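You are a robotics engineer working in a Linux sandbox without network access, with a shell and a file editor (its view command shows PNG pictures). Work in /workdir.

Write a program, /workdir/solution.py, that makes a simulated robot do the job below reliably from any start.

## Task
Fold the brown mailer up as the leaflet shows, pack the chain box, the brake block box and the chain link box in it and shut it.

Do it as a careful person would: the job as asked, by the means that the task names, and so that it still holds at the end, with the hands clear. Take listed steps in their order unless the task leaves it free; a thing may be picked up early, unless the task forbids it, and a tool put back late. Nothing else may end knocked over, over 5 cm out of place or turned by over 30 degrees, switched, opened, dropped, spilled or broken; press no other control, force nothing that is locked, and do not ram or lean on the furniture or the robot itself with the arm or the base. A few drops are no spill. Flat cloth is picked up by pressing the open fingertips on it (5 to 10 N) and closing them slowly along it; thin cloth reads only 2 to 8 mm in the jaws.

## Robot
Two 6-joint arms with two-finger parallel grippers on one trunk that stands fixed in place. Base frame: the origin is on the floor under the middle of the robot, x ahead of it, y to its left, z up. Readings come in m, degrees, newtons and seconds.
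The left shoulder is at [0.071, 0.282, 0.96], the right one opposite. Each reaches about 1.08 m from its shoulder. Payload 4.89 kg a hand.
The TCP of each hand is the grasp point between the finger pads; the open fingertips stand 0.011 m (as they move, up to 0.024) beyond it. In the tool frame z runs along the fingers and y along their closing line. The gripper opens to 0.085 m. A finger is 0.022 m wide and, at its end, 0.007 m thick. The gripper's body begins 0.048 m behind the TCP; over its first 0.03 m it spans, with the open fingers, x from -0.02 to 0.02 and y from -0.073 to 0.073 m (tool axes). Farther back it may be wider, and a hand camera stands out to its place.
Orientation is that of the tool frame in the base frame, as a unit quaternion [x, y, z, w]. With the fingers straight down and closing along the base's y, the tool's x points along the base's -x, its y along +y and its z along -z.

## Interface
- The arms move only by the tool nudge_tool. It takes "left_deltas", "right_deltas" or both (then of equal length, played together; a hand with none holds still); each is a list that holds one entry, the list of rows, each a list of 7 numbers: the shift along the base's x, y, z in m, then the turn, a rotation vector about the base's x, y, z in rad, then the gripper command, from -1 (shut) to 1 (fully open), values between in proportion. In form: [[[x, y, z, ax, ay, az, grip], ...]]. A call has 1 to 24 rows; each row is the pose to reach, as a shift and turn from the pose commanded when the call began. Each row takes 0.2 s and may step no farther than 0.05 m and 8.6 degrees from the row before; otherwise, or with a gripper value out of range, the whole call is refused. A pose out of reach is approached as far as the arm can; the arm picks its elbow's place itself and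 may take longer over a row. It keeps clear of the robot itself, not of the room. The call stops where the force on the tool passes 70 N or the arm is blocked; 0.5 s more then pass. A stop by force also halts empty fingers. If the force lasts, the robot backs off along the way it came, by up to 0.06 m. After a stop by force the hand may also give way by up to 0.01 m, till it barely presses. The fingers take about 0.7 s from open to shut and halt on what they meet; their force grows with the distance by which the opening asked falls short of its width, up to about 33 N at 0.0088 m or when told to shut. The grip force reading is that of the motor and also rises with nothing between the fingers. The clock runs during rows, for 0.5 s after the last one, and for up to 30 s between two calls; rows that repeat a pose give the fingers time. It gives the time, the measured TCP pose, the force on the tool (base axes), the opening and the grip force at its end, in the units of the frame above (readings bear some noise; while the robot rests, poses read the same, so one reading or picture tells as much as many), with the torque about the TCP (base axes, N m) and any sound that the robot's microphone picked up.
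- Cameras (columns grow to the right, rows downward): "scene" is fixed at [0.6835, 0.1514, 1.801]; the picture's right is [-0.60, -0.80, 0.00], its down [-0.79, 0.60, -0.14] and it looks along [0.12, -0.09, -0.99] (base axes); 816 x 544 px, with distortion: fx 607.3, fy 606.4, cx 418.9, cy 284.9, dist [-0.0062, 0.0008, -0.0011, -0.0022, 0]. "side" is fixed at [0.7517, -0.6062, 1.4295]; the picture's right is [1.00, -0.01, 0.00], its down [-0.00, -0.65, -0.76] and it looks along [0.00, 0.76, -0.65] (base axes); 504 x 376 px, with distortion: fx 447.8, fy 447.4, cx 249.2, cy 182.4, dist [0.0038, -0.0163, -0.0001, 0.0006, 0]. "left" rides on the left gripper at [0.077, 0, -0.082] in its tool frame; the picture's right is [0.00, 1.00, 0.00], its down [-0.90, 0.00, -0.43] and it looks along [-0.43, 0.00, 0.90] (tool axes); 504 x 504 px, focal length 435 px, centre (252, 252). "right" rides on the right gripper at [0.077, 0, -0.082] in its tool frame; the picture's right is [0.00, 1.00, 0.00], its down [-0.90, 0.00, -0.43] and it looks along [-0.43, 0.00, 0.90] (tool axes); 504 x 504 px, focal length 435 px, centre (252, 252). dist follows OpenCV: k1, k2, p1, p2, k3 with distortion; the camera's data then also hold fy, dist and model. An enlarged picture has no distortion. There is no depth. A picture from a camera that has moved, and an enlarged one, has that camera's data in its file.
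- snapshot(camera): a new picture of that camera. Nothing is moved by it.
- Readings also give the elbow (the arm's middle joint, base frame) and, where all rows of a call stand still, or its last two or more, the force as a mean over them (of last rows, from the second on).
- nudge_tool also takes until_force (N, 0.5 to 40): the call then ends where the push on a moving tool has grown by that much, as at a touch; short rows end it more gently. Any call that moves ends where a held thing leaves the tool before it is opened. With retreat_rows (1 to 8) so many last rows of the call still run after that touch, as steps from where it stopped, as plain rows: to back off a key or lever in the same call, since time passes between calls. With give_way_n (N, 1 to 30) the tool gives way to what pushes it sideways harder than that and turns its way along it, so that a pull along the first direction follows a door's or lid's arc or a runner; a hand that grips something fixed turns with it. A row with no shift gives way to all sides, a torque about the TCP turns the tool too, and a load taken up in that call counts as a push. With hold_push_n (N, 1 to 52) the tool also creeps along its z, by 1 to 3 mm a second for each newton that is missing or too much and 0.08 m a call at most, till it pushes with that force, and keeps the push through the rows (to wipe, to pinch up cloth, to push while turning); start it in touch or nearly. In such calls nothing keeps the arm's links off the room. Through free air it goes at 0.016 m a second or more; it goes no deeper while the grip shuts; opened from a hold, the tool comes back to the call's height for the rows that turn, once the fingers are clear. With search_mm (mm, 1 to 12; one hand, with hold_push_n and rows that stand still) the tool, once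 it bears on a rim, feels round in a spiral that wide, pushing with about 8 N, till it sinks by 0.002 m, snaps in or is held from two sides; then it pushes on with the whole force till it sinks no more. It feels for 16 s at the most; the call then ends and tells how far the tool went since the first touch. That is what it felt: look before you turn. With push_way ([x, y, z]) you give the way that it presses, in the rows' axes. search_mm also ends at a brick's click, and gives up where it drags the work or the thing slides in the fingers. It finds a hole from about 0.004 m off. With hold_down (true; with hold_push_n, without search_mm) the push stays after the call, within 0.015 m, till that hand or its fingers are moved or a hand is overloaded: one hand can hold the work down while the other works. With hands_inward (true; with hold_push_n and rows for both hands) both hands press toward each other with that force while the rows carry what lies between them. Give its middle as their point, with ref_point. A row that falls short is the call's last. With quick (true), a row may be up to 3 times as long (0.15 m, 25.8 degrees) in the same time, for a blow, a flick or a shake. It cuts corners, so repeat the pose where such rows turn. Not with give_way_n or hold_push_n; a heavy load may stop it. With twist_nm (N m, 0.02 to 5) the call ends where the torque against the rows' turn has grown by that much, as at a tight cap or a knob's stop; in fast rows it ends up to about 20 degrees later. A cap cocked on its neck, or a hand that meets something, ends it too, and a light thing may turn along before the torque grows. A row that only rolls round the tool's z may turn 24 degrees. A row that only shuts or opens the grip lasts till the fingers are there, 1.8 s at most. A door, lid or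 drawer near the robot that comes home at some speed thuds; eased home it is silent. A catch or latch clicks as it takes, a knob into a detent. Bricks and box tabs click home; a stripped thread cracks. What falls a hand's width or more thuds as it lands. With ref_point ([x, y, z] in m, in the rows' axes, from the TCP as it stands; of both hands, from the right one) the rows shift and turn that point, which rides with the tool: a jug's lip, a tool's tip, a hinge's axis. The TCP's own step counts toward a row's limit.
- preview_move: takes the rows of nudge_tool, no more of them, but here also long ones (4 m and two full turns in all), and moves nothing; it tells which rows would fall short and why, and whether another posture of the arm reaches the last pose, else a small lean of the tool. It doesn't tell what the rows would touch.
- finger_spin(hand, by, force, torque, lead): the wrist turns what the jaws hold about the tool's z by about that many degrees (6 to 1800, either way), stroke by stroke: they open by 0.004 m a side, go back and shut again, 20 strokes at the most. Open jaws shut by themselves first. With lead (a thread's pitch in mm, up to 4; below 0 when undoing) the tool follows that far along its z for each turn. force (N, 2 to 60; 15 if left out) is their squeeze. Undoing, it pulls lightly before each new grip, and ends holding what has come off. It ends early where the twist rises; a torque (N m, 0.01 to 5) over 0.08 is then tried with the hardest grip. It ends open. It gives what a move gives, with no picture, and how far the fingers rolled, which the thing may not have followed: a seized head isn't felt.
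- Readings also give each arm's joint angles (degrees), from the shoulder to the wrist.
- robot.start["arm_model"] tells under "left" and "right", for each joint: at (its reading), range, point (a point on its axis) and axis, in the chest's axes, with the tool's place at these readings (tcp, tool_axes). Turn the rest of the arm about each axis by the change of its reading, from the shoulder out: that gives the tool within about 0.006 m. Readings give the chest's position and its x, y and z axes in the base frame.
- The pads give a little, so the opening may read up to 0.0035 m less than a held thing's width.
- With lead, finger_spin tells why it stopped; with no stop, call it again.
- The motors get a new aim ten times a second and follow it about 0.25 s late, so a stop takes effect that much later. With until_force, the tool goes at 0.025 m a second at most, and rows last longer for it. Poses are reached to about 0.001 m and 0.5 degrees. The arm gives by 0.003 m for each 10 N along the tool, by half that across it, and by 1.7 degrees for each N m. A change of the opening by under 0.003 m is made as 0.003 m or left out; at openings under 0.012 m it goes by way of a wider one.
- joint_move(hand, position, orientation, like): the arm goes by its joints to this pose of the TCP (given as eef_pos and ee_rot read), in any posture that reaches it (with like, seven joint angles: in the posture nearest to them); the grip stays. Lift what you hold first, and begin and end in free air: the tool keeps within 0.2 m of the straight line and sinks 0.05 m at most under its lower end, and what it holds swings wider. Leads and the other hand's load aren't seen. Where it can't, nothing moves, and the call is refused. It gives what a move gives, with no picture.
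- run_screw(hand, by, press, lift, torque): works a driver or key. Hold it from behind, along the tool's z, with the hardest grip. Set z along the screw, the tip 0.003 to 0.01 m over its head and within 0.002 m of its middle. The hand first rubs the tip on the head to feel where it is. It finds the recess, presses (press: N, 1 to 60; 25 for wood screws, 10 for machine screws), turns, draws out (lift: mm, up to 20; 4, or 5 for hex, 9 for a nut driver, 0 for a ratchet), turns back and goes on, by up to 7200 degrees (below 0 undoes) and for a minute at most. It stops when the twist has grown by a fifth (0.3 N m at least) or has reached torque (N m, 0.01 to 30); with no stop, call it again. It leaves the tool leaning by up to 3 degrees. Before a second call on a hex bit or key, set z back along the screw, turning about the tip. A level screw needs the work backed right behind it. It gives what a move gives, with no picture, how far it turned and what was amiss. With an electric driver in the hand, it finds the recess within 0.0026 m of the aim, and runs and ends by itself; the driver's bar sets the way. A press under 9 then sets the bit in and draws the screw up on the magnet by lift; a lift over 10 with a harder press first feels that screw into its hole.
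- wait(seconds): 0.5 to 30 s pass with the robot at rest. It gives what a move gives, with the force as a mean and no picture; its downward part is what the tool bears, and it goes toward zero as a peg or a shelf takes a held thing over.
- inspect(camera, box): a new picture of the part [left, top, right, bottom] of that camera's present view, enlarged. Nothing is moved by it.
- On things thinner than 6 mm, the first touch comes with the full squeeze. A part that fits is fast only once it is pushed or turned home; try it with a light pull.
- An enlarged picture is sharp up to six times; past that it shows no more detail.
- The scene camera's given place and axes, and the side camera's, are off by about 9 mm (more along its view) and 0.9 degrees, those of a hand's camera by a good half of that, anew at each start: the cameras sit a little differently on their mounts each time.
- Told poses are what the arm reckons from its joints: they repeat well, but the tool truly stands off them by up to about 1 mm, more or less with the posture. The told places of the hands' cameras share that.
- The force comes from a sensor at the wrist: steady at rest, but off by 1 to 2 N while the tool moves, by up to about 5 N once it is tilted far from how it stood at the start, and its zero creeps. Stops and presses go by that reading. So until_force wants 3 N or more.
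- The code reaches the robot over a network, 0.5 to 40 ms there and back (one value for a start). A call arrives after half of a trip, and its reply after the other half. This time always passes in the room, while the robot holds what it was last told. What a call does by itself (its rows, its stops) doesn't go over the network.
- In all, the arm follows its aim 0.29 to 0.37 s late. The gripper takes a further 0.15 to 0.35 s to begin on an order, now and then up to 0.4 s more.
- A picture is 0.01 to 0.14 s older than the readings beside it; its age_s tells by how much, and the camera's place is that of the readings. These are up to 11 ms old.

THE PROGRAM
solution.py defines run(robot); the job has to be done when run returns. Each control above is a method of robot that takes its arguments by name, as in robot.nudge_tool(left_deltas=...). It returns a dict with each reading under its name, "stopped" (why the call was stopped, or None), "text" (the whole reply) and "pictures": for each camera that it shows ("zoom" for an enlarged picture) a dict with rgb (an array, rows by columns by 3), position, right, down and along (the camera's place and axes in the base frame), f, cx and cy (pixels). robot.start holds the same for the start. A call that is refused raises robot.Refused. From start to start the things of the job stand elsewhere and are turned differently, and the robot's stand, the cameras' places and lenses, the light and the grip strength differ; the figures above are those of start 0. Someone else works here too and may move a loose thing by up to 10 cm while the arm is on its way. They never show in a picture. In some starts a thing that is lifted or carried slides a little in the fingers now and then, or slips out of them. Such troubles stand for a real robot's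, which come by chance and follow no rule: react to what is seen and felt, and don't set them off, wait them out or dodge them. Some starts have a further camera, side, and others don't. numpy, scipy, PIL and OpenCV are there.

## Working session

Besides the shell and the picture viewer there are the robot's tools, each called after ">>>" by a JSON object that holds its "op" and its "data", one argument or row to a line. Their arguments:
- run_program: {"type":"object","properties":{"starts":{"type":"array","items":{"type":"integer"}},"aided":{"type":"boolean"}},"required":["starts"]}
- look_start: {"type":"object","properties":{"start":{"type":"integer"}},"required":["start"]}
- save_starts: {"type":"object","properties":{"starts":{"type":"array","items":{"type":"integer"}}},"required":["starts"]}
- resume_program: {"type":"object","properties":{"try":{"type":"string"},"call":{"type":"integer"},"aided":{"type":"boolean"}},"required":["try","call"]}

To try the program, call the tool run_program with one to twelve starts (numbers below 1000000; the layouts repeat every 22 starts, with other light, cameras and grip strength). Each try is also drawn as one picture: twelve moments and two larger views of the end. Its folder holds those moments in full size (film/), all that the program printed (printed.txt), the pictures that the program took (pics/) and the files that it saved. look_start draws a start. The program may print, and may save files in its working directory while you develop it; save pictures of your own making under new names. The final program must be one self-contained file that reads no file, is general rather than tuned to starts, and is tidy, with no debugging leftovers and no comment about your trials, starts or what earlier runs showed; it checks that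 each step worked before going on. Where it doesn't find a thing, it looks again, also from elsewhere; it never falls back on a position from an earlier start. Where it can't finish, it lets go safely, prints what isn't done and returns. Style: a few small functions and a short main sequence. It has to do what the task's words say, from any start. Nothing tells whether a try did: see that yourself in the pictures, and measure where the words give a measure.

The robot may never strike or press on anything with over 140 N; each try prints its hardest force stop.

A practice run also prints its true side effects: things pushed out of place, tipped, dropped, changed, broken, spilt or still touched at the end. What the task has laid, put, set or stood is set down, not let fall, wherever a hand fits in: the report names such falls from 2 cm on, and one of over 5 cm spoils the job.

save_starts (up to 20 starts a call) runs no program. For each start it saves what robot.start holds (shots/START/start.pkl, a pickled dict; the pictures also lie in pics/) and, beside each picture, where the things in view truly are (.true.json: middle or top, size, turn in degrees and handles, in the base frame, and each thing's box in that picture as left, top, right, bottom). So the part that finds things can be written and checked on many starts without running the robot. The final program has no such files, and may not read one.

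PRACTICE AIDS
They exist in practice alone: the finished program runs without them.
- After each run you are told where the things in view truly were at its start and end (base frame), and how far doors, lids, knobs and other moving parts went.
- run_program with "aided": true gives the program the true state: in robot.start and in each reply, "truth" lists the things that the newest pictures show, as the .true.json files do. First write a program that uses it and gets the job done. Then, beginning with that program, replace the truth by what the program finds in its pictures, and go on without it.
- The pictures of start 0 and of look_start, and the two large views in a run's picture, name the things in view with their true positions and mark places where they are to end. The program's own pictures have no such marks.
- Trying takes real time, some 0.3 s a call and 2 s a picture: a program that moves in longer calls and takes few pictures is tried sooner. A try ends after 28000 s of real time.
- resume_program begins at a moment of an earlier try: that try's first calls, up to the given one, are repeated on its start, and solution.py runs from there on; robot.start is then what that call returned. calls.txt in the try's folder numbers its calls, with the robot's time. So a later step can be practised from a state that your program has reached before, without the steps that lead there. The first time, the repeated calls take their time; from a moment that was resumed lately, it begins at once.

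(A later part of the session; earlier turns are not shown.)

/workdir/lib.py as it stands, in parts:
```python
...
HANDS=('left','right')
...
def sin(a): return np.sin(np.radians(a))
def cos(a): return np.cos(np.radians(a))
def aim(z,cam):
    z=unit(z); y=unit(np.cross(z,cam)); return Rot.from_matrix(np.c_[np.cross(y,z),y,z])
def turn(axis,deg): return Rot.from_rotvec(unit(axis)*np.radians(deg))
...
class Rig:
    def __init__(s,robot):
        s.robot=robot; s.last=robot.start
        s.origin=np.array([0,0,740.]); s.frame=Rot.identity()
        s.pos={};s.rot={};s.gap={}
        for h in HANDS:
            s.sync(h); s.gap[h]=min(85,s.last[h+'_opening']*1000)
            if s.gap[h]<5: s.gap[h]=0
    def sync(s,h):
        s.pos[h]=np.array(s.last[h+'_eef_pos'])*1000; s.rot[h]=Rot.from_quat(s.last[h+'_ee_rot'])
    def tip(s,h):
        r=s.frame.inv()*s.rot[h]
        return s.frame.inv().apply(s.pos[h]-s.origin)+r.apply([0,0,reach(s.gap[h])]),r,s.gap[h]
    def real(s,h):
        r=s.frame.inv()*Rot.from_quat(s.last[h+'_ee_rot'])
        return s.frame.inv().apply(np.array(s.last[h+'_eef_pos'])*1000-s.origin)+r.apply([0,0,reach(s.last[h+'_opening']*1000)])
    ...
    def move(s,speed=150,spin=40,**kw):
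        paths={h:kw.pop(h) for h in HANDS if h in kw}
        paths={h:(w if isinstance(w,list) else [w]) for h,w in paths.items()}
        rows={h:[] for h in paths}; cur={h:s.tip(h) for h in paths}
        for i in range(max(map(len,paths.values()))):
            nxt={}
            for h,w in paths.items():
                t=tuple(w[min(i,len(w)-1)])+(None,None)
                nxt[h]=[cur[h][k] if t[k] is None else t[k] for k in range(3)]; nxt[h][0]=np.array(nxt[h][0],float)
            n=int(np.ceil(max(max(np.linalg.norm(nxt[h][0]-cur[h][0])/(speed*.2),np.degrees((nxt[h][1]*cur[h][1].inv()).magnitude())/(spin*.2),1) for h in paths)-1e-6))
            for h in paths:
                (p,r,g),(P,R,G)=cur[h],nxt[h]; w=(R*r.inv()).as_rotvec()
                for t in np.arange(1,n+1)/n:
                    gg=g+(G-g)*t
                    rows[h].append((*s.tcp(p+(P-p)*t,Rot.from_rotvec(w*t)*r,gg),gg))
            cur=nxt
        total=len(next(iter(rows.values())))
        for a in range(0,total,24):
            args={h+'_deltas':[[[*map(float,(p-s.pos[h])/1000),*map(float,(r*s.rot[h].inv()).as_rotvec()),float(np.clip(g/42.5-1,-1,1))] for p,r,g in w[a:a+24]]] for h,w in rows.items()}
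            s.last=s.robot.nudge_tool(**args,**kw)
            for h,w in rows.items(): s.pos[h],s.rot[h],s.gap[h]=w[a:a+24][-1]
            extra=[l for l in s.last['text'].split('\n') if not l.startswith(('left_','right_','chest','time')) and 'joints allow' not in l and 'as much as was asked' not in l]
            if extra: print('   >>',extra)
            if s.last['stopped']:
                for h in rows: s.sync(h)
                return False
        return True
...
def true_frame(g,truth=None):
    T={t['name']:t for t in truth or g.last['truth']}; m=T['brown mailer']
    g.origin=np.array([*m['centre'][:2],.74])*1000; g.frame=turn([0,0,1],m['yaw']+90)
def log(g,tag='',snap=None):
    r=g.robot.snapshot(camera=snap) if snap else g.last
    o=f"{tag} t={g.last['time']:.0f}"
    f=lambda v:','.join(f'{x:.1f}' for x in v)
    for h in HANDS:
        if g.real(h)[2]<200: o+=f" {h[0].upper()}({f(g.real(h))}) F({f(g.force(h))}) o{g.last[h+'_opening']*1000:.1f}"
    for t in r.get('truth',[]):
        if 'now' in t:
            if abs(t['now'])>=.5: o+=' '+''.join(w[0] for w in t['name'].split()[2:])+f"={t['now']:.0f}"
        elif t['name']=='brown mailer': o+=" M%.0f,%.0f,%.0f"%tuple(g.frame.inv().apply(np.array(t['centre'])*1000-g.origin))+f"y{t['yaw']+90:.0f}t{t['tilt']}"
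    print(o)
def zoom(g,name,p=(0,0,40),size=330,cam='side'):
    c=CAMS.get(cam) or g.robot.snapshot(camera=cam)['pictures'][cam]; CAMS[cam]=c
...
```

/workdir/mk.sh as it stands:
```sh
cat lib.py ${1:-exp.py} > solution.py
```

>>> {"op": "run_program", "data": {
  "starts": [12],
  "aided": true
}}

```text
start 12: the program ran to its end; ended at 61 s after 23 calls; force stops 0; side effects: mailer is still touched; picture: runs/007_start12/film.png
truly, at the start (base frame, m): brown mailer middle [0.752, 0.211, 0.741], turned -90.0 degrees; chain box middle [0.687, -0.18, 0.758], turned 104.0 degrees; brown mailer inside top [0.756, 0.211, 0.743], turned -90.0 degrees; brake block box middle [0.772, -0.157, 0.758], turned 99.0 degrees; chain link box middle [0.857, -0.148, 0.757], turned 106.0 degrees; brown mailer left front ear middle [0.661, 0.326, 0.741], turned to -0.0 degrees (shut 90.0, open 0.0); brown mailer front wall middle [0.66, 0.211, 0.741], turned to 0.0 degrees (shut 90.0, open 0.0); brown mailer left outer wall middle [0.752, 0.341, 0.741], turned to -0.0 degrees (shut 90.0, open 0.0); brown mailer left wall top middle [0.752, 0.381, 0.741], turned to 0.0 degrees (shut 90.0, open 0.0); order board middle [0.773, -0.162, 0.744], turned 102.0 degrees; brown mailer left inner wall middle [0.752, 0.42, 0.741], turned to 0.0 degrees (shut 90.0, open 0.0); brown mailer right front ear middle [0.661, 0.096, 0.741], turned to -0.0 degrees (shut 90.0, open 0.0); brown mailer left back ear middle [0.844, 0.327, 0.741], turned to 0.0 degrees (shut 90.0, open 0.0); brown mailer back wall middle [0.846, 0.212, 0.741], turned to -0.0 degrees (shut 90.0, open 0.0); brown mailer right outer wall middle [0.753, 0.081, 0.741], turned to -0.0 degrees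 (shut 90.0, open 0.0); brown mailer right inner wall middle [0.753, 0.002, 0.741], turned to 0.0 degrees (shut 90.0, open 0.0)
truly, at the end (base frame, m): brown mailer middle [0.755, 0.212, 0.741], turned -90.0 degrees; chain box middle [0.687, -0.18, 0.758], turned 104.0 degrees; brown mailer inside top [0.759, 0.212, 0.743], turned -90.0 degrees; brake block box middle [0.772, -0.157, 0.758], turned 99.0 degrees; chain link box middle [0.857, -0.148, 0.757], turned 106.0 degrees; brown mailer front wall middle [0.662, 0.212, 0.742], turned to 0.1 degrees (shut 90.0, open 0.0); brown mailer back wall middle [0.848, 0.212, 0.741], turned to 0.0 degrees (shut 90.0, open 0.0); brown mailer right back ear middle [0.846, 0.096, 0.742], turned to 0.0 degrees (shut 90.0, open 0.0); brown mailer right outer wall middle [0.754, 0.082, 0.742], turned to 0.0 degrees (shut 90.0, open 0.0); brown mailer left front ear middle [0.664, 0.327, 0.742], turned to 0.0 degrees (shut 90.0, open 0.0); brown mailer right wall top middle [0.754, 0.042, 0.742], turned to -0.0 degrees (shut 90.0, open 0.0); brown mailer right front ear middle [0.663, 0.097, 0.742], turned to 0.0 degrees (shut 90.0, open 0.0); brown mailer left outer wall middle [0.755, 0.342, 0.742], turned to 0.0 degrees (shut 90.0, open 0.0); brown mailer right lid wing middle [0.938, 0.102, 0.742], turned to 0.0 degrees (shut 90.0, open 0.0); brown mailer lid middle [0.939, 0.211, 0.742], turned to -0.0 degrees (shut 90.0, open 0.0); brown mailer right inner wall middle [0.754, 0.003, 0.742], turned to -0.0 degrees (shut 90.0, open 0.0)
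truly, parts that move: brown mailer left front ear turns from 90 (shut) to 0 (open) degrees: -0 at the start, -0 to -0 on the way, 0 at the end; brown mailer front wall turns from 90 (shut) to 0 (open) degrees: 0 at the start, 0 to 0.1 on the way, 0.1 at the end; brown mailer left outer wall turns from 90 (shut) to 0 (open) degrees: -0 at the start, -0 to -0 on the way, 0 at the end; brown mailer left wall top turns from 90 (shut) to 0 (open) degrees: 0 at the start, 0 to 0 on the way, -0 at the end; brown mailer left inner wall turns from 90 (shut) to 0 (open) degrees: 0 at the start, 0 to 0 on the way, 0 at the end; brown mailer right front ear turns from 90 (shut) to 0 (open) degrees: -0 at the start, -0 to -0 on the way, 0 at the end; brown mailer left back ear turns from 90 (shut) to 0 (open) degrees: 0 at the start, 0 to 0 on the way, 0 at the end; brown mailer back wall turns from 90 (shut) to 0 (open) degrees: -0 at the start, -0 to -0 on the way, 0 at the end
start t=0 M0,0,1y0t0
hold t=8 L(-144.7,40.4,5.0) F(-0.7,-0.4,-0.3) o0.0 R(38.2,-39.7,5.0) F(-11.0,-4.1,35.5) o0.0 M1,1,1y0t0
down t=9 L(-144.9,40.3,-0.1) F(-0.9,-0.1,0.8) o0.0 R(38.2,-39.7,5.0) F(-10.7,-3.8,35.3) o0.0 M1,1,1y0t0
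down t=11 L(-141.5,39.5,0.0) F(-0.7,-0.2,0.0) o0.0 R(38.3,-39.6,5.0) F(-10.4,-4.0,35.2) o0.0 M1,1,1y0t0
edge t=13 L(-139.1,40.0,0.1) F(-7.5,1.2,2.3) o0.0 R(38.5,-39.6,5.0) F(-9.2,-3.5,34.7) o0.0 M1,1,1y0t0
lift t=16 L(-127.0,39.9,34.5) F(0.0,0.3,-0.5) o0.0 R(39.4,-39.7,5.0) F(-6.8,-2.9,34.3) o0.0 M2,1,1y0t0
x-110 t=17 L(-110.4,39.9,35.1) F(-0.5,-0.1,-0.7) o0.0 R(39.4,-39.7,5.0) F(-6.3,-3.5,34.3) o0.0 M2,1,1y0t0
x-90 t=18 L(-90.1,40.1,34.8) F(-0.3,0.2,-0.9) o0.0 R(39.5,-39.7,5.0) F(-6.7,-3.0,34.2) o0.0 M2,1,1y0t0
x-69 t=19 L(-69.4,40.3,35.1) F(-0.6,0.5,-0.6) o0.0 R(39.5,-39.6,5.0) F(-6.0,-2.9,34.4) o0.0 M2,1,1y0t0
x-110 t=21 L(-109.7,40.0,34.7) F(0.0,0.1,-0.7) o0.0 R(39.5,-39.6,5.0) F(-5.9,-3.1,34.1) o0.0 M2,1,1y0t0
x-50 t=22 L(-50.3,40.4,35.5) F(-0.5,0.2,-0.3) o0.0 R(39.5,-39.6,5.0) F(-5.9,-3.1,34.2) o0.0 M2,1,1y0t0
x-100 t=24 L(-100.1,39.7,35.4) F(-0.2,0.2,-0.8) o0.0 R(39.5,-39.6,5.0) F(-5.6,-2.9,33.7) o0.0 M2,1,1y0t0
x-30 t=26 L(-30.5,39.9,35.1) F(-0.4,0.3,-0.7) o0.0 R(39.6,-39.6,5.0) F(-5.7,-2.7,33.8) o0.0 M2,1,1y0t0
x-100 t=28 L(-100.4,40.1,34.9) F(0.2,0.1,-0.3) o0.0 R(39.6,-39.6,5.0) F(-5.8,-3.1,34.0) o0.0 M2,1,1y0t0
w t=39 L(-100.3,40.1,34.8) F(0.3,0.1,-0.1) o0.0 R(39.7,-39.5,5.0) F(-4.9,-2.6,33.9) o0.0 M3,1,1y0t0
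x-10 t=41 L(-10.8,39.9,34.8) F(-0.6,-0.3,-0.2) o0.0 R(39.7,-39.5,5.0) F(-5.3,-2.7,34.1) o0.0 M3,1,1y0t0
x-100 t=43 L(-100.5,40.3,34.8) F(-0.4,0.2,-0.6) o0.0 R(39.8,-39.5,5.0) F(-4.6,-2.1,33.4) o0.0 M3,1,1y0t0
x-10 t=46 L(-10.6,39.7,34.9) F(-0.6,0.0,-0.1) o0.0 R(39.8,-39.5,5.0) F(-5.0,-2.0,34.0) o0.0 M3,1,1y0t0
x-10 t=47 L(-10.4,39.9,10.6) F(0.0,0.1,-0.7) o0.0 R(39.8,-39.5,5.0) F(-4.8,-2.4,34.3) o0.0 M3,1,1y0t0
x-10 t=48 L(-10.5,40.1,35.1) F(0.2,0.0,-0.5) o0.0 R(39.8,-39.5,5.0) F(-4.9,-2.1,33.7) o0.0 M3,1,1y0t0
x-100 t=50 L(-100.1,39.8,34.9) F(-0.3,-0.4,-0.5) o0.0 R(39.8,-39.4,5.0) F(-4.3,-2.3,33.7) o0.0 M3,1,1y0t0
w t=61 L(-100.0,39.8,34.9) F(0.0,-0.3,-0.5) o0.0 R(39.9,-39.4,5.0) F(-4.2,-2.2,34.0) o0.0 M3,1,1y0t0
```

```bash
cd /workdir && python - <<'E'
s=open('lib.py').read()
s=s.replace("def log(g,tag='',snap=None):","def log(g,tag='',hands=HANDS,snap=None):").replace("""    for h in HANDS:
        if g.real""","""    for h in HANDS:
        if h in hands and g.real""")
s=s.replace("    print(o)\n","    say(o)\n").replace("print('   >>',extra)","say('   >>',extra)")
s+="""def say(*a):
    with open('log.txt','a') as f: print(*a,file=f)
"""
open('lib.py','w').write(s)
E
cat > L <<'E'
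#!/bin/sh
# show log(s) of the last N runs
for d in $(ls -d /workdir/runs/* | sort -V | tail -${1:-1}); do echo "== $d"; cat $d/log.txt; done
E
chmod +x L
cat > exp.py <<'E'
def run(robot):
    g=Rig(robot); true_frame(g); log(g,'start')
    RH=aim([0,.8,-1],[-1,0,0])
    g.move(right=((38,-40,40),RH,0),left=((-144,40,60),))
    g.move(right=((38,-40,10),)); 
    g.move(right=[(None,)]*8,hold_push_n=30,push_way=[0,0,-1],hold_down=True); log(g,'hold')
    for nm,R,gap,off in (('side',aim([0,0,-1],[-1,0,0]),0,[-11,0,0]),('pad',aim([0,0,-1],[0,1,0]),40,[0,-20,0]),('pad15',aim([sin(15),0,-cos(15)],[0,1,0]),40,[0,-20,0])):
        if nm=='pad': R=aim([sin(6),0,-cos(6)],[0,1,0]); gap=60; off=[0,-30,0]
        true_frame(g); o=R.apply(off); say(nm,o)
        g.move(left=(np.array((-133,40,30))-o,R,gap))
        g.move(left=(np.array((-133,40,6))-o,))
        g.move(left=(np.array((-133,40,-3))-o,),until_force=3,speed=10); log(g,'down','left')
        p=g.real('left')
        g.move(left=(p+[2,0,.3],))
        g.move(left=[(None,)]*6,hold_push_n=8,push_way=[1,0,0]); log(g,'edge','left'); g.sync('left')
        p=g.tip('left')[0]
        for a in (1,2,3,5,8,12):
            g.move(left=(p+[71*(1-cos(a)),0,70*sin(a)],),speed=30); log(g,f'a{a}','left')
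        g.move(left=(p+[-15,0,12],)); log(g,'rel','left')
E
sh mk.sh
```

```text
(no output)
```

>>> {"op": "run_program", "data": {
  "starts": [12],
  "aided": true
}}

```text
start 12: the program ran to its end; ended at 50 s after 39 calls; force stops 0; side effects: mailer is still touched; picture: runs/008_start12/film.png
truly, at the start (base frame, m): brown mailer middle [0.752, 0.211, 0.741], turned -90.0 degrees; chain box middle [0.687, -0.18, 0.758], turned 104.0 degrees; brown mailer inside top [0.756, 0.211, 0.743], turned -90.0 degrees; brake block box middle [0.772, -0.157, 0.758], turned 99.0 degrees; chain link box middle [0.857, -0.148, 0.757], turned 106.0 degrees; brown mailer left front ear middle [0.661, 0.326, 0.741], turned to -0.0 degrees (shut 90.0, open 0.0); brown mailer front wall middle [0.66, 0.211, 0.741], turned to 0.0 degrees (shut 90.0, open 0.0); brown mailer left outer wall middle [0.752, 0.341, 0.741], turned to -0.0 degrees (shut 90.0, open 0.0); brown mailer left wall top middle [0.752, 0.381, 0.741], turned to 0.0 degrees (shut 90.0, open 0.0); order board middle [0.773, -0.162, 0.744], turned 102.0 degrees; brown mailer left inner wall middle [0.752, 0.42, 0.741], turned to 0.0 degrees (shut 90.0, open 0.0); brown mailer right front ear middle [0.661, 0.096, 0.741], turned to -0.0 degrees (shut 90.0, open 0.0); brown mailer left back ear middle [0.844, 0.327, 0.741], turned to 0.0 degrees (shut 90.0, open 0.0); brown mailer back wall middle [0.846, 0.212, 0.741], turned to -0.0 degrees (shut 90.0, open 0.0); brown mailer right outer wall middle [0.753, 0.081, 0.741], turned to -0.0 degrees (shut 90.0, open 0.0); brown mailer right inner wall middle [0.753, 0.002, 0.741], turned to 0.0 degrees (shut 90.0, open 0.0)
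truly, at the end (base frame, m): brown mailer middle [0.755, 0.212, 0.741], turned -90.0 degrees; chain box middle [0.687, -0.18, 0.758], turned 104.0 degrees; brown mailer inside top [0.759, 0.212, 0.743], turned -90.0 degrees; brake block box middle [0.772, -0.157, 0.758], turned 99.0 degrees; chain link box middle [0.857, -0.148, 0.757], turned 106.0 degrees; brown mailer front wall middle [0.662, 0.212, 0.742], turned to -0.0 degrees (shut 90.0, open 0.0); brown mailer back wall middle [0.848, 0.211, 0.741], turned to 0.0 degrees (shut 90.0, open 0.0); brown mailer right back ear middle [0.846, 0.096, 0.742], turned to 0.0 degrees (shut 90.0, open 0.0); brown mailer right outer wall middle [0.754, 0.082, 0.742], turned to 0.0 degrees (shut 90.0, open 0.0); brown mailer left front ear middle [0.664, 0.327, 0.742], turned to 0.0 degrees (shut 90.0, open 0.0); brown mailer right wall top middle [0.754, 0.042, 0.742], turned to -0.0 degrees (shut 90.0, open 0.0); brown mailer right front ear middle [0.663, 0.097, 0.742], turned to 0.0 degrees (shut 90.0, open 0.0); brown mailer right lid wing middle [0.938, 0.102, 0.742], turned to 0.0 degrees (shut 90.0, open 0.0); brown mailer lid middle [0.939, 0.211, 0.741], turned to -0.0 degrees (shut 90.0, open 0.0); brown mailer right inner wall middle [0.754, 0.003, 0.742], turned to -0.0 degrees (shut 90.0, open 0.0); brown mailer left outer wall middle [0.755, 0.342, 0.742], turned to 0.0 degrees (shut 90.0, open 0.0)
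truly, parts that move: brown mailer left front ear turns from 90 (shut) to 0 (open) degrees: -0 at the start, -0 to -0 on the way, 0 at the end; brown mailer front wall turns from 90 (shut) to 0 (open) degrees: 0 at the start, 0 to 9.6 on the way, -0 at the end; brown mailer left outer wall turns from 90 (shut) to 0 (open) degrees: -0 at the start, -0 to -0 on the way, 0 at the end; brown mailer left wall top turns from 90 (shut) to 0 (open) degrees: 0 at the start, 0 to 0 on the way, 0 at the end; brown mailer left inner wall turns from 90 (shut) to 0 (open) degrees: 0 at the start, 0 to 0 on the way, 0 at the end; brown mailer right front ear turns from 90 (shut) to 0 (open) degrees: -0 at the start, -0 to -0 on the way, 0 at the end; brown mailer left back ear turns from 90 (shut) to 0 (open) degrees: 0 at the start, 0 to 0 on the way, 0 at the end; brown mailer back wall turns from 90 (shut) to 0 (open) degrees: -0 at the start, -0 to -0 on the way, 0 at the end
```

```bash
cd /workdir && ./L
```

```text
== /workdir/runs/008_start12
start t=0 M0,0,1y0t0
hold t=8 L(-144.7,40.2,60.4) F(0.4,0.2,0.0) o85.3 R(37.9,-39.5,5.0) F(-8.9,-3.5,30.1) o0.0 M1,1,1y0t0
side [11.  0.  0.]
down t=12 L(-143.6,40.7,0.0) F(-0.9,-0.2,1.0) o0.0 M0,0,1y0t0
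edge t=15 L(-139.1,40.9,0.1) F(-7.9,1.1,2.6) o0.0 M1,0,1y0t0
a1 t=16 L(-139.0,41.1,0.1) F(-6.8,1.2,0.3) o0.0 M1,0,1y0t0
a2 t=17 L(-138.8,41.2,1.7) F(-7.7,3.8,-0.7) o0.0 M1,0,1y0t0 fw=1
a3 t=18 L(-138.7,41.2,2.1) F(-7.8,3.9,-0.8) o0.0 M1,0,1y0t0 fw=1
a5 t=19 L(-138.3,41.4,4.2) F(-7.9,3.9,-1.6) o0.0 M1,0,1y0t0 fw=3
a8 t=20 L(-137.9,41.3,8.4) F(-7.6,3.2,-1.6) o0.0 M1,0,1y0t0 fw=7
a12 t=21 L(-137.4,40.9,13.0) F(-6.1,2.3,-1.8) o0.0 M2,0,1y0t0 fw=10
rel t=22 L(-151.7,40.2,12.0) F(-0.1,0.2,-0.8) o0.0 M2,0,1y0t0
pad [-29.8   0.   -3.1]
down t=28 L(-100.8,39.1,3.5) F(0.6,-0.1,0.8) o60.5 M0,0,1y0t0
edge t=30 L(-94.5,39.1,6.0) F(-3.4,1.1,3.3) o61.6 M0,0,1y0t0
a1 t=31 L(-94.5,39.1,6.2) F(-1.9,0.0,1.2) o61.2 M0,0,1y0t0
a2 t=32 L(-94.0,39.3,6.6) F(-0.6,0.4,-0.9) o60.5 M0,0,1y0t0
a3 t=34 L(-94.1,39.3,6.9) F(-0.8,0.8,-1.0) o60.5 M0,0,1y0t0
a5 t=35 L(-93.9,39.3,9.2) F(-0.9,0.7,-0.7) o60.5 M0,0,1y0t0
a8 t=36 L(-93.3,38.7,12.7) F(-0.9,0.2,-0.7) o60.5 M0,0,1y0t0
a12 t=37 L(-92.8,39.1,17.6) F(-0.4,0.1,-1.5) o60.5 M0,0,1y0t0
rel t=38 L(-108.5,39.3,15.3) F(0.1,0.4,-1.3) o60.5 M0,0,1y0t0
pad15 [-19.3   0.   -5.2]
down t=41 L(-113.5,40.2,6.7) F(-1.8,0.0,-0.2) o40.7 M0,0,1y0t0
edge t=44 L(-107.8,40.2,8.3) F(-3.7,0.6,2.0) o41.0 M0,0,1y0t0
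a1 t=45 L(-107.0,40.1,8.9) F(-2.7,0.0,0.6) o40.7 M0,0,1y0t0
a2 t=46 L(-106.6,40.3,9.4) F(-1.8,0.0,-1.5) o40.3 M0,0,1y0t0
a3 t=46 L(-106.7,40.4,10.4) F(-1.6,-0.1,-1.8) o40.3 M0,0,1y0t0
a5 t=47 L(-106.2,40.7,13.0) F(-1.5,0.0,-1.7) o40.3 M0,0,1y0t0
a8 t=48 L(-106.1,39.7,16.6) F(-1.2,-0.1,-2.3) o40.3 M0,0,1y0t0
a12 t=49 L(-105.4,39.8,21.4) F(-1.0,0.8,-2.1) o40.3 M0,0,1y0t0
rel t=50 L(-122.0,40.1,18.3) F(-0.4,-0.3,-1.8) o40.3 M0,0,1y0t0
```

```bash
cd /workdir && cat > exp.py <<'E'
def run(robot):
    g=Rig(robot); true_frame(g); log(g,'start')
    RL=aim([0.0,0,-1],[-1,0,0])
    RH=aim([0,.8,-1],[-1,0,0])
    g.move(right=((38,-40,40),RH,0),left=((-144,40,40),RL,0))
    g.move(right=((38,-40,10),),left=((-144,40,4),)); 
    g.move(right=[(None,)]*8,hold_push_n=30,push_way=[0,0,-1],hold_down=True); log(g,'hold')
    g.move(left=((-144,40,-3),),until_force=3,speed=10); log(g,'down')
    z=g.real('left')[2]
    g.move(left=((-142,40,z+.4),)); log(g,'down')
    g.move(left=[(None,)]*6,hold_push_n=8,push_way=[1,0,0]); log(g,'edge'); g.sync('left')
    p=g.tip('left')[0]
    g.move(left=[(p+[71*(1-cos(a))+a/20,0,68*sin(a)],) for a in (1,2,4,7,10,14,18,22,26,30)]); log(g,'lift')
    for x in (-110,-90,-69,-140,-50,-110,-30,-100):
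        g.move(left=[((x,40,min(35,(x+160)/2)),)]*3,speed=60); log(g,f'x{x}','left')
    g.last=robot.wait(seconds=10); log(g,'w')
    for x,z in ((-10,35),(-100,35),(-10,35),(-10,10),(-10,35),(-100,35)):
        g.move(left=[((x,40,z),)]*3,speed=60); log(g,f'x{x}','left')
    g.last=robot.wait(seconds=10); log(g,'w')
E
sh mk.sh
```

```text
(no output)
```

>>> {"op": "run_program", "data": {
  "starts": [12],
  "aided": true
}}

```text
start 12: the program ran to its end; ended at 68 s after 23 calls; force stops 0; side effects: mailer is still touched; picture: runs/009_start12/film.png
truly, at the start (base frame, m): brown mailer middle [0.752, 0.211, 0.741], turned -90.0 degrees; chain box middle [0.687, -0.18, 0.758], turned 104.0 degrees; brown mailer inside top [0.756, 0.211, 0.743], turned -90.0 degrees; brake block box middle [0.772, -0.157, 0.758], turned 99.0 degrees; chain link box middle [0.857, -0.148, 0.757], turned 106.0 degrees; brown mailer left front ear middle [0.661, 0.326, 0.741], turned to -0.0 degrees (shut 90.0, open 0.0); brown mailer front wall middle [0.66, 0.211, 0.741], turned to 0.0 degrees (shut 90.0, open 0.0); brown mailer left outer wall middle [0.752, 0.341, 0.741], turned to -0.0 degrees (shut 90.0, open 0.0); brown mailer left wall top middle [0.752, 0.381, 0.741], turned to 0.0 degrees (shut 90.0, open 0.0); order board middle [0.773, -0.162, 0.744], turned 102.0 degrees; brown mailer left inner wall middle [0.752, 0.42, 0.741], turned to 0.0 degrees (shut 90.0, open 0.0); brown mailer right front ear middle [0.661, 0.096, 0.741], turned to -0.0 degrees (shut 90.0, open 0.0); brown mailer left back ear middle [0.844, 0.327, 0.741], turned to 0.0 degrees (shut 90.0, open 0.0); brown mailer back wall middle [0.846, 0.212, 0.741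], turned to -0.0 degrees (shut 90.0, open 0.0); brown mailer right outer wall middle [0.753, 0.081, 0.741], turned to -0.0 degrees (shut 90.0, open 0.0); brown mailer right inner wall middle [0.753, 0.002, 0.741], turned to 0.0 degrees (shut 90.0, open 0.0)
truly, at the end (base frame, m): brown mailer middle [0.755, 0.212, 0.741], turned -90.0 degrees; chain box middle [0.687, -0.18, 0.758], turned 104.0 degrees; brown mailer inside top [0.759, 0.212, 0.743], turned -90.0 degrees; brake block box middle [0.772, -0.157, 0.758], turned 99.0 degrees; chain link box middle [0.857, -0.148, 0.757], turned 106.0 degrees; brown mailer front wall middle [0.662, 0.213, 0.742], turned to 0.1 degrees (shut 90.0, open 0.0); brown mailer back wall middle [0.848, 0.211, 0.741], turned to 0.0 degrees (shut 90.0, open 0.0); brown mailer right back ear middle [0.846, 0.096, 0.742], turned to 0.0 degrees (shut 90.0, open 0.0); brown mailer right outer wall middle [0.754, 0.082, 0.742], turned to 0.0 degrees (shut 90.0, open 0.0); brown mailer left front ear middle [0.664, 0.328, 0.742], turned to 0.0 degrees (shut 90.0, open 0.0); brown mailer right wall top middle [0.754, 0.042, 0.742], turned to -0.0 degrees (shut 90.0, open 0.0); brown mailer right front ear middle [0.662, 0.098, 0.742], turned to 0.0 degrees (shut 90.0, open 0.0); brown mailer left outer wall middle [0.756, 0.342, 0.742], turned to 0.0 degrees (shut 90.0, open 0.0); brown mailer right lid wing middle [0.938, 0.101, 0.741], turned to 0.0 degrees (shut 90.0, open 0.0); brown mailer lid middle [0.939, 0.211, 0.741], turned to -0.0 degrees (shut 90.0, open 0.0); brown mailer right inner wall middle [0.753, 0.003, 0.742], turned to -0.0 degrees (shut 90.0, open 0.0)
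truly, parts that move: brown mailer left front ear turns from 90 (shut) to 0 (open) degrees: -0 at the start, -0 to -0 on the way, 0 at the end; brown mailer front wall turns from 90 (shut) to 0 (open) degrees: 0 at the start, 0 to 0.1 on the way, 0.1 at the end; brown mailer left outer wall turns from 90 (shut) to 0 (open) degrees: -0 at the start, -0 to -0 on the way, 0 at the end; brown mailer left wall top turns from 90 (shut) to 0 (open) degrees: 0 at the start, 0 to 0 on the way, -0 at the end; brown mailer left inner wall turns from 90 (shut) to 0 (open) degrees: 0 at the start, 0 to 0 on the way, 0 at the end; brown mailer right front ear turns from 90 (shut) to 0 (open) degrees: -0 at the start, -0 to -0 on the way, 0 at the end; brown mailer left back ear turns from 90 (shut) to 0 (open) degrees: 0 at the start, 0 to 0 on the way, 0 at the end; brown mailer back wall turns from 90 (shut) to 0 (open) degrees: -0 at the start, -0 to -0 on the way, 0 at the end
```

```bash
cd /workdir && ./L
```

```text
== /workdir/runs/009_start12
start t=0 M0,0,1y0t0
hold t=8 L(-144.8,40.2,4.3) F(-0.4,-0.1,0.0) o0.0 R(38.7,-39.7,4.8) F(-9.2,-3.7,30.1) o0.0 M1,1,1y0t0
down t=9 L(-145.1,40.1,0.0) F(-0.8,-0.1,1.0) o0.0 R(38.7,-39.7,4.8) F(-9.2,-3.2,30.1) o0.0 M1,1,1y0t0
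down t=11 L(-141.1,40.5,0.1) F(-0.3,0.0,0.1) o0.0 R(38.7,-39.7,4.8) F(-8.8,-3.4,30.0) o0.0 M1,1,1y0t0
edge t=13 L(-138.4,40.3,0.1) F(-7.8,1.6,2.2) o0.0 R(39.8,-39.7,5.1) F(-5.5,-4.0,28.9) o0.0 M2,1,1y0t0
lift t=16 L(-124.7,40.5,33.1) F(-0.4,0.6,-0.7) o0.0 R(40.3,-39.8,4.7) F(-3.2,-2.3,28.8) o0.0 M3,1,1y-1t0
x-110 t=17 L(-107.6,40.5,23.8) F(-0.2,0.5,-0.1) o0.0 M3,1,1y-1t0
x-90 t=19 L(-87.7,39.8,34.1) F(-0.3,0.1,-1.0) o0.0 M3,1,1y0t0
x-69 t=20 L(-66.9,39.9,34.2) F(-1.0,-0.1,-0.6) o0.0 M3,1,1y0t0
x-140 t=23 L(-137.4,39.7,8.9) F(-0.1,-0.1,-0.2) o0.0 M3,1,1y0t0
x-50 t=26 L(-47.8,39.9,34.5) F(-0.6,0.2,-0.7) o0.0 M3,1,1y0t0
x-110 t=28 L(-108.0,40.3,24.1) F(-0.6,-0.2,-0.6) o0.0 M3,1,1y0t0
x-30 t=30 L(-27.7,39.9,33.8) F(-0.4,0.4,-0.3) o0.0 M3,1,1y0t0
x-100 t=33 L(-97.8,39.7,29.2) F(0.1,0.0,-0.7) o0.0 M3,1,1y0t0
w t=43 L(-97.8,39.7,29.2) F(0.2,-0.1,-0.5) o0.0 R(40.3,-39.6,4.7) F(-1.9,-2.1,28.6) o0.0 M3,1,1y0t0
x-10 t=46 L(-8.5,40.1,34.0) F(-0.7,-0.1,-0.5) o0.0 M3,1,1y0t0
x-100 t=49 L(-97.6,40.1,34.0) F(0.2,0.4,-0.4) o0.0 M3,1,1y0t0
x-10 t=51 L(-7.9,39.8,34.2) F(-0.6,-0.1,-0.4) o0.0 M3,1,1y0t0
x-10 t=53 L(-7.4,40.1,9.1) F(0.1,0.5,-0.4) o0.0 M3,1,1y0t0
x-10 t=55 L(-7.9,39.9,34.1) F(-0.4,0.4,-0.4) o0.0 M3,1,1y0t0
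x-100 t=58 L(-97.3,39.7,33.9) F(0.2,0.1,-0.5) o0.0 M3,1,1y0t0
w t=68 L(-97.2,39.7,33.8) F(0.1,0.0,-0.7) o0.0 R(40.4,-39.5,4.8) F(-2.0,-1.7,28.7) o0.0 M3,1,1y0t0
```

```bash
cd /workdir && cat > exp.py <<'E'
def ang(g,n): return [t['now'] for t in g.last['truth'] if t['name']=='brown mailer '+n][0]
def run(robot):
    g=Rig(robot); true_frame(g); log(g,'start')
    R0=aim([0.0,0,-1],[-1,0,0])
    RH=aim([0,.8,-1],[-1,0,0])
    g.move(right=((38,-40,40),RH,0),left=((-146,40,40),R0,0))
    g.move(right=((38,-40,10),),left=((-146,40,4),)); 
    g.move(right=[(None,)]*8,hold_push_n=35,push_way=[0,0,-1],hold_down=True); log(g,'hold')
    g.move(right=[(g.tip('right')[0]-[2.5,0,0],)]*4,hold_push_n=35,push_way=[0,0,-1],hold_down=True); log(g,'hold')
    for nm,R,F,n,inw in (('a',R0,8,2,0),('b',R0,8,6,0),('c',R0,8,12,0),('d',R0,8,24,0),('e',R0,8,6,2),('f',R0,13,6,0),('g',R0,4,12,1),
         ('tilt2',turn([0,1,0],-2)*R0,8,6,0),('yaw20',turn([0,0,1],20)*R0,8,6,0),('back',turn([0,0,1],-90)*R0,8,6,0),('back8',turn([0,1,0],-8)*turn([0,0,1],-90)*R0,8,6,0)):
        true_frame(g)
        g.move(left=((-144,40,3),R))
        g.move(left=[((-144,40,0.3),R)]*2); log(g,'  down','left')
        g.move(left=[(None,)]*7,hold_push_n=F,push_way=[1,0,0]); log(g,'  edge','left'); g.sync('left')
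        p=g.tip('left')[0]
        g.move(left=[(p+np.array([.4+inw,0,7])*(i+1)/n,) for i in range(n)]); log(g,nm+f' F{F} n{n} inw{inw}','left')
        g.move(left=[(p+[-10,0,7],)]*3); g.sync('left'); g.rot['left']=g.frame*R
E
sh mk.sh
```

```text
(no output)
```

>>> {"op": "run_program", "data": {
  "starts": [12],
  "aided": true
}}

```text
start 12: the program ran to its end; ended at 99 s after 59 calls; force stops 0; side effects: mailer is still touched; picture: runs/010_start12/film.png
truly, at the start (base frame, m): brown mailer middle [0.752, 0.211, 0.741], turned -90.0 degrees; chain box middle [0.687, -0.18, 0.758], turned 104.0 degrees; brown mailer inside top [0.756, 0.211, 0.743], turned -90.0 degrees; brake block box middle [0.772, -0.157, 0.758], turned 99.0 degrees; chain link box middle [0.857, -0.148, 0.757], turned 106.0 degrees; brown mailer left front ear middle [0.661, 0.326, 0.741], turned to -0.0 degrees (shut 90.0, open 0.0); brown mailer front wall middle [0.66, 0.211, 0.741], turned to 0.0 degrees (shut 90.0, open 0.0); brown mailer left outer wall middle [0.752, 0.341, 0.741], turned to -0.0 degrees (shut 90.0, open 0.0); brown mailer left wall top middle [0.752, 0.381, 0.741], turned to 0.0 degrees (shut 90.0, open 0.0); order board middle [0.773, -0.162, 0.744], turned 102.0 degrees; brown mailer left inner wall middle [0.752, 0.42, 0.741], turned to 0.0 degrees (shut 90.0, open 0.0); brown mailer right front ear middle [0.661, 0.096, 0.741], turned to -0.0 degrees (shut 90.0, open 0.0); brown mailer left back ear middle [0.844, 0.327, 0.741], turned to 0.0 degrees (shut 90.0, open 0.0); brown mailer back wall middle [0.846, 0.212, 0.741], turned to -0.0 degrees (shut 90.0, open 0.0); brown mailer right outer wall middle [0.753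, 0.081, 0.741], turned to -0.0 degrees (shut 90.0, open 0.0); brown mailer right inner wall middle [0.753, 0.002, 0.741], turned to 0.0 degrees (shut 90.0, open 0.0)
truly, at the end (base frame, m): brown mailer middle [0.756, 0.212, 0.741], turned -92.0 degrees; chain box middle [0.687, -0.18, 0.758], turned 104.0 degrees; brown mailer inside top [0.76, 0.212, 0.743], turned -92.0 degrees; brake block box middle [0.772, -0.157, 0.758], turned 99.0 degrees; chain link box middle [0.857, -0.148, 0.757], turned 106.0 degrees; brown mailer front wall middle [0.663, 0.215, 0.742], turned to 0.4 degrees (shut 90.0, open 0.0); brown mailer back wall middle [0.849, 0.209, 0.742], turned to 0.0 degrees (shut 90.0, open 0.0); brown mailer right back ear middle [0.844, 0.094, 0.742], turned to 0.0 degrees (shut 90.0, open 0.0); brown mailer right outer wall middle [0.752, 0.082, 0.742], turned to 0.0 degrees (shut 90.0, open 0.0); brown mailer left front ear middle [0.668, 0.33, 0.742], turned to 0.0 degrees (shut 90.0, open 0.0); brown mailer right wall top middle [0.751, 0.042, 0.742], turned to -0.0 degrees (shut 90.0, open 0.0); brown mailer right front ear middle [0.661, 0.1, 0.742], turned to 0.0 degrees (shut 90.0, open 0.0); brown mailer right lid wing middle [0.937, 0.098, 0.742], turned to 0.0 degrees (shut 90.0, open 0.0); brown mailer lid middle [0.94, 0.207, 0.742], turned to -0.0 degrees (shut 90.0, open 0.0); brown mailer right inner wall middle [0.75, 0.003, 0.742], turned to -0.0 degrees (shut 90.0, open 0.0); brown mailer left outer wall middle [0.76, 0.342, 0.742], turned to 0.0 degrees (shut 90.0, open 0.0)
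truly, parts that move: brown mailer left front ear turns from 90 (shut) to 0 (open) degrees: -0 at the start, -0 to -0 on the way, 0 at the end; brown mailer front wall turns from 90 (shut) to 0 (open) degrees: 0 at the start, 0 to 5 on the way, 0.4 at the end; brown mailer left outer wall turns from 90 (shut) to 0 (open) degrees: -0 at the start, -0 to -0 on the way, 0 at the end; brown mailer left wall top turns from 90 (shut) to 0 (open) degrees: 0 at the start, 0 to 0 on the way, 0 at the end; brown mailer left inner wall turns from 90 (shut) to 0 (open) degrees: 0 at the start, 0 to 0 on the way, 0 at the end; brown mailer right front ear turns from 90 (shut) to 0 (open) degrees: -0 at the start, -0 to -0 on the way, 0 at the end; brown mailer left back ear turns from 90 (shut) to 0 (open) degrees: 0 at the start, 0 to 0 on the way, 0 at the end; brown mailer back wall turns from 90 (shut) to 0 (open) degrees: -0 at the start, -0 to -0 on the way, 0 at the end
```

```bash
cd /workdir && ./L
```

```text
== /workdir/runs/010_start12
start t=0 M0,0,1y0t0
hold t=8 L(-146.6,40.0,4.9) F(-0.6,-0.3,0.1) o0.0 R(38.2,-39.5,5.1) F(-10.8,-4.1,35.4) o0.0 M1,1,1y0t0
hold t=9 L(-146.5,40.0,4.8) F(-0.5,-0.3,-0.1) o0.0 R(38.2,-39.5,5.1) F(-3.7,-2.8,34.7) o0.0 M1,1,1y0t0
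  down t=12 L(-143.9,40.3,0.2) F(-0.2,0.0,0.0) o0.0 M0,0,1y0t0
  edge t=14 L(-140.6,40.1,0.5) F(-8.2,1.5,2.9) o0.0 M0,0,1y0t0
a F8 n2 inw0 t=15 L(-140.1,40.2,6.2) F(-7.3,1.7,-1.0) o0.0 M0,0,1y0t0 fw=5
  down t=19 L(-144.0,41.2,0.2) F(-0.5,0.3,-0.8) o0.0 M0,0,1y0t0 fw=0
  edge t=21 L(-140.4,40.6,0.1) F(-7.8,1.2,0.8) o0.0 M0,0,1y0t0
b F8 n6 inw0 t=23 L(-140.3,40.7,6.1) F(-7.6,0.7,-0.9) o0.0 M0,0,1y0t0 fw=5
  down t=26 L(-143.9,40.7,1.0) F(0.1,0.2,-0.7) o0.0 M0,0,1y0t0
  edge t=28 L(-139.6,40.5,0.1) F(-7.4,0.8,0.9) o0.0 M0,0,1y0t0
c F8 n12 inw0 t=31 L(-139.2,40.8,6.3) F(-7.6,1.3,-1.6) o0.0 M1,0,1y0t0 fw=5
  down t=35 L(-144.3,40.1,0.2) F(-0.7,-0.1,0.3) o0.0 M0,0,1y0t0
  edge t=37 L(-140.5,40.1,0.2) F(-8.3,0.7,2.6) o0.0 M0,0,1y0t0
d F8 n24 inw0 t=42 L(-140.1,40.3,5.9) F(-5.4,1.3,-1.2) o0.0 M0,0,1y0t0 fw=5
  down t=46 L(-144.0,40.3,0.7) F(0.0,0.3,-0.3) o0.0 M0,0,1y0t0 fw=1
  edge t=48 L(-140.0,40.4,0.0) F(-7.3,1.2,0.4) o0.0 M0,0,1y0t0 fw=1
e F8 n6 inw2 t=50 L(-139.3,41.1,5.3) F(-11.3,3.5,-1.3) o0.0 M0,0,1y-1t0 fw=5
  down t=53 L(-143.9,39.6,0.2) F(-0.3,0.4,0.0) o0.0 M0,0,1y-1t0
  edge t=55 L(-138.5,40.7,0.0) F(-11.5,3.1,1.6) o0.0 M1,0,1y-1t0
f F13 n6 inw0 t=57 L(-138.1,41.0,5.6) F(-9.6,2.7,-0.9) o0.0 M2,0,1y-1t0 fw=4
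  down t=60 L(-143.7,40.0,0.1) F(-0.7,-0.1,-0.3) o0.0 M0,0,1y-1t0 fw=1
  edge t=62 L(-140.4,40.1,0.1) F(-3.6,-1.3,-0.3) o0.0 M0,0,1y-1t0
g F4 n12 inw1 t=66 L(-140.1,40.1,5.9) F(-6.9,0.8,-1.3) o0.0 M0,0,1y-1t0 fw=5
  down t=69 L(-143.3,39.9,0.8) F(-0.1,0.5,-0.8) o0.0 M0,0,1y-1t0 fw=0
  edge t=71 L(-140.2,40.1,0.5) F(-7.5,1.1,0.7) o0.0 M0,0,1y-1t0
tilt2 F8 n6 inw0 t=73 L(-139.7,40.1,6.0) F(-5.6,1.0,-2.0) o0.0 M0,0,1y-1t0 fw=5
  down t=77 L(-144.8,40.1,0.5) F(-0.3,-0.0,-0.6) o0.0 M0,0,1y-1t0 fw=0
  edge t=79 L(-140.7,40.1,0.2) F(-8.3,0.6,1.6) o0.0 M0,0,1y-1t0
yaw20 F8 n6 inw0 t=81 L(-140.4,40.1,5.5) F(-7.2,0.9,-1.5) o0.0 M0,0,1y-1t0 fw=4
  down t=87 L(-144.3,39.8,0.1) F(0.0,0.0,0.2) o0.0 M0,0,1y-1t0 fw=0
  edge t=89 L(-134.3,40.2,0.2) F(-8.5,0.6,0.0) o0.0 M0,0,1y-1t0
back F8 n6 inw0 t=91 L(-133.8,40.5,5.9) F(-8.8,0.4,-1.0) o0.0 M0,0,1y-2t0 fw=5
  down t=94 L(-144.2,39.6,0.6) F(-0.5,0.2,-0.7) o0.0 M0,0,1y-2t0
  edge t=96 L(-136.2,40.3,0.5) F(-1.6,-0.4,0.3) o0.0 M0,0,1y-2t0
back8 F8 n6 inw0 t=98 L(-135.4,40.0,7.4) F(-0.2,0.3,-1.4) o0.0 M0,0,1y-2t0
```

```bash
cd /workdir && cat > exp.py <<'E'
def ang(g,n): return [t['now'] for t in g.last['truth'] if t['name']=='brown mailer '+n][0]
def run(robot):
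    g=Rig(robot); true_frame(g); log(g,'start')
    R=aim([0.0,0,-1],[-1,0,0])
    RH=aim([0,.8,-1],[-1,0,0]); Y=30
    g.move(right=((38,-10,40),RH,0),left=((-146,Y,40),R,0))
    g.move(right=((38,-10,10),),left=((-146,Y,4),)); 
    g.move(right=[(None,)]*8,hold_push_n=40,push_way=[0,0,-1],hold_down=True)
    g.move(right=[(g.tip('right')[0]-[3,0,0],)]*4,hold_push_n=40,push_way=[0,0,-1],hold_down=True); log(g,'hold')
    for A in (10,20,30,45):
        true_frame(g); a0=ang(g,'front wall')
        g.move(left=((-144,Y,3),R))
        g.move(left=[((-144,Y,0.3),R)]*2)
        if a0>4: break
        g.move(left=[(None,)]*7,hold_push_n=8,push_way=[1,0,0]); log(g,'  edge','left'); g.sync('left')
        p=g.tip('left')[0]
        g.move(left=[(p+[71-68.5*cos(a),0,68.5*sin(a)],) for a in np.arange(2.5,A+.1,2.5)]); log(g,f'A{A}','left')
        g.move(left=[(g.tip('left')[0]+[-10,0,0],),(p+[-15,0,15],)]); g.sync('left'); g.rot['left']=g.frame*R; log(g,'rel','left')
    for x in (-130,-110,-90,-69,-140,-50,-120,-30,-110):
        g.move(left=[((x,Y,min(35,(x+135)/2+4)),)]*3,speed=60); log(g,f'x{x}','left')
    g.last=robot.wait(seconds=10); log(g,'w')
    for x,z in ((-10,35),(-100,35),(-10,35),(-10,10),(-10,35),(-100,35)):
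        g.move(left=[((x,Y,z),)]*3,speed=60); log(g,f'x{x}','left')
    g.last=robot.wait(seconds=10); log(g,'w')
E
sh mk.sh
```

```text
(no output)
```

>>> {"op": "run_program", "data": {
  "starts": [12],
  "aided": true
}}

```text
start 12: the program ran to its end; ended at 90 s after 38 calls; force stops 0; side effects: mailer is still touched; picture: runs/011_start12/film.png
truly, at the start (base frame, m): brown mailer middle [0.752, 0.211, 0.741], turned -90.0 degrees; chain box middle [0.687, -0.18, 0.758], turned 104.0 degrees; brown mailer inside top [0.756, 0.211, 0.743], turned -90.0 degrees; brake block box middle [0.772, -0.157, 0.758], turned 99.0 degrees; chain link box middle [0.857, -0.148, 0.757], turned 106.0 degrees; brown mailer left front ear middle [0.661, 0.326, 0.741], turned to -0.0 degrees (shut 90.0, open 0.0); brown mailer front wall middle [0.66, 0.211, 0.741], turned to 0.0 degrees (shut 90.0, open 0.0); brown mailer left outer wall middle [0.752, 0.341, 0.741], turned to -0.0 degrees (shut 90.0, open 0.0); brown mailer left wall top middle [0.752, 0.381, 0.741], turned to 0.0 degrees (shut 90.0, open 0.0); order board middle [0.773, -0.162, 0.744], turned 102.0 degrees; brown mailer left inner wall middle [0.752, 0.42, 0.741], turned to 0.0 degrees (shut 90.0, open 0.0); brown mailer right front ear middle [0.661, 0.096, 0.741], turned to -0.0 degrees (shut 90.0, open 0.0); brown mailer left back ear middle [0.844, 0.327, 0.741], turned to 0.0 degrees (shut 90.0, open 0.0); brown mailer back wall middle [0.846, 0.212, 0.741], turned to -0.0 degrees (shut 90.0, open 0.0); brown mailer right outer wall middle [0.753, 0.081, 0.741], turned to -0.0 degrees (shut 90.0, open 0.0); brown mailer right inner wall middle [0.753, 0.002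, 0.741], turned to 0.0 degrees (shut 90.0, open 0.0)
truly, at the end (base frame, m): brown mailer middle [0.775, 0.209, 0.741], turned -95.0 degrees; chain box middle [0.687, -0.18, 0.758], turned 104.0 degrees; brown mailer inside top [0.779, 0.208, 0.743], turned -95.0 degrees; brake block box middle [0.772, -0.157, 0.758], turned 99.0 degrees; chain link box middle [0.857, -0.148, 0.757], turned 106.0 degrees; brown mailer front wall middle [0.713, 0.214, 0.777], turned to 80.8 degrees (shut 90.0, open 0.0); brown mailer back wall middle [0.868, 0.201, 0.742], turned to 0.0 degrees (shut 90.0, open 0.0); brown mailer left front ear middle [0.715, 0.328, 0.775], turned to -18.7 degrees (shut 90.0, open 0.0); brown mailer right outer wall middle [0.764, 0.079, 0.742], turned to 0.0 degrees (shut 90.0, open 0.0); brown mailer right back ear middle [0.857, 0.086, 0.742], turned to 0.1 degrees (shut 90.0, open 0.0); brown mailer right front ear middle [0.696, 0.101, 0.775], turned to -18.7 degrees (shut 90.0, open 0.0); brown mailer right wall top middle [0.761, 0.039, 0.742], turned to -0.0 degrees (shut 90.0, open 0.0); brown mailer left back ear middle [0.876, 0.316, 0.742], turned to 0.1 degrees (shut 90.0, open 0.0); brown mailer left outer wall middle [0.786, 0.338, 0.741], turned to -0.0 degrees (shut 90.0, open 0.0); brown mailer lid middle [0.959, 0.193, 0.742], turned to -0.0 degrees (shut 90.0, open 0.0); brown mailer right lid wing middle [0.949, 0.085, 0.742], turned to 0.0 degrees (shut 90.0, open 0.0)
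truly, parts that move: brown mailer left front ear turns from 90 (shut) to 0 (open) degrees: -0 at the start, -35.5 to -0 on the way, -18.7 at the end; brown mailer front wall turns from 90 (shut) to 0 (open) degrees: 0 at the start, 0 to 149.8 on the way, 80.8 at the end; brown mailer left outer wall turns from 90 (shut) to 0 (open) degrees: -0 at the start, -0 to 0.2 on the way, -0 at the end; brown mailer left wall top turns from 90 (shut) to 0 (open) degrees: 0 at the start, 0 to 0.1 on the way, 0.1 at the end; brown mailer left inner wall turns from 90 (shut) to 0 (open) degrees: 0 at the start, 0 to 0 on the way, 0 at the end; brown mailer right front ear turns from 90 (shut) to 0 (open) degrees: -0 at the start, -35.5 to -0 on the way, -18.7 at the end; brown mailer left back ear turns from 90 (shut) to 0 (open) degrees: 0 at the start, 0 to 0.2 on the way, 0.1 at the end; brown mailer back wall turns from 90 (shut) to 0 (open) degrees: -0 at the start, -0 to -0 on the way, 0 at the end
```

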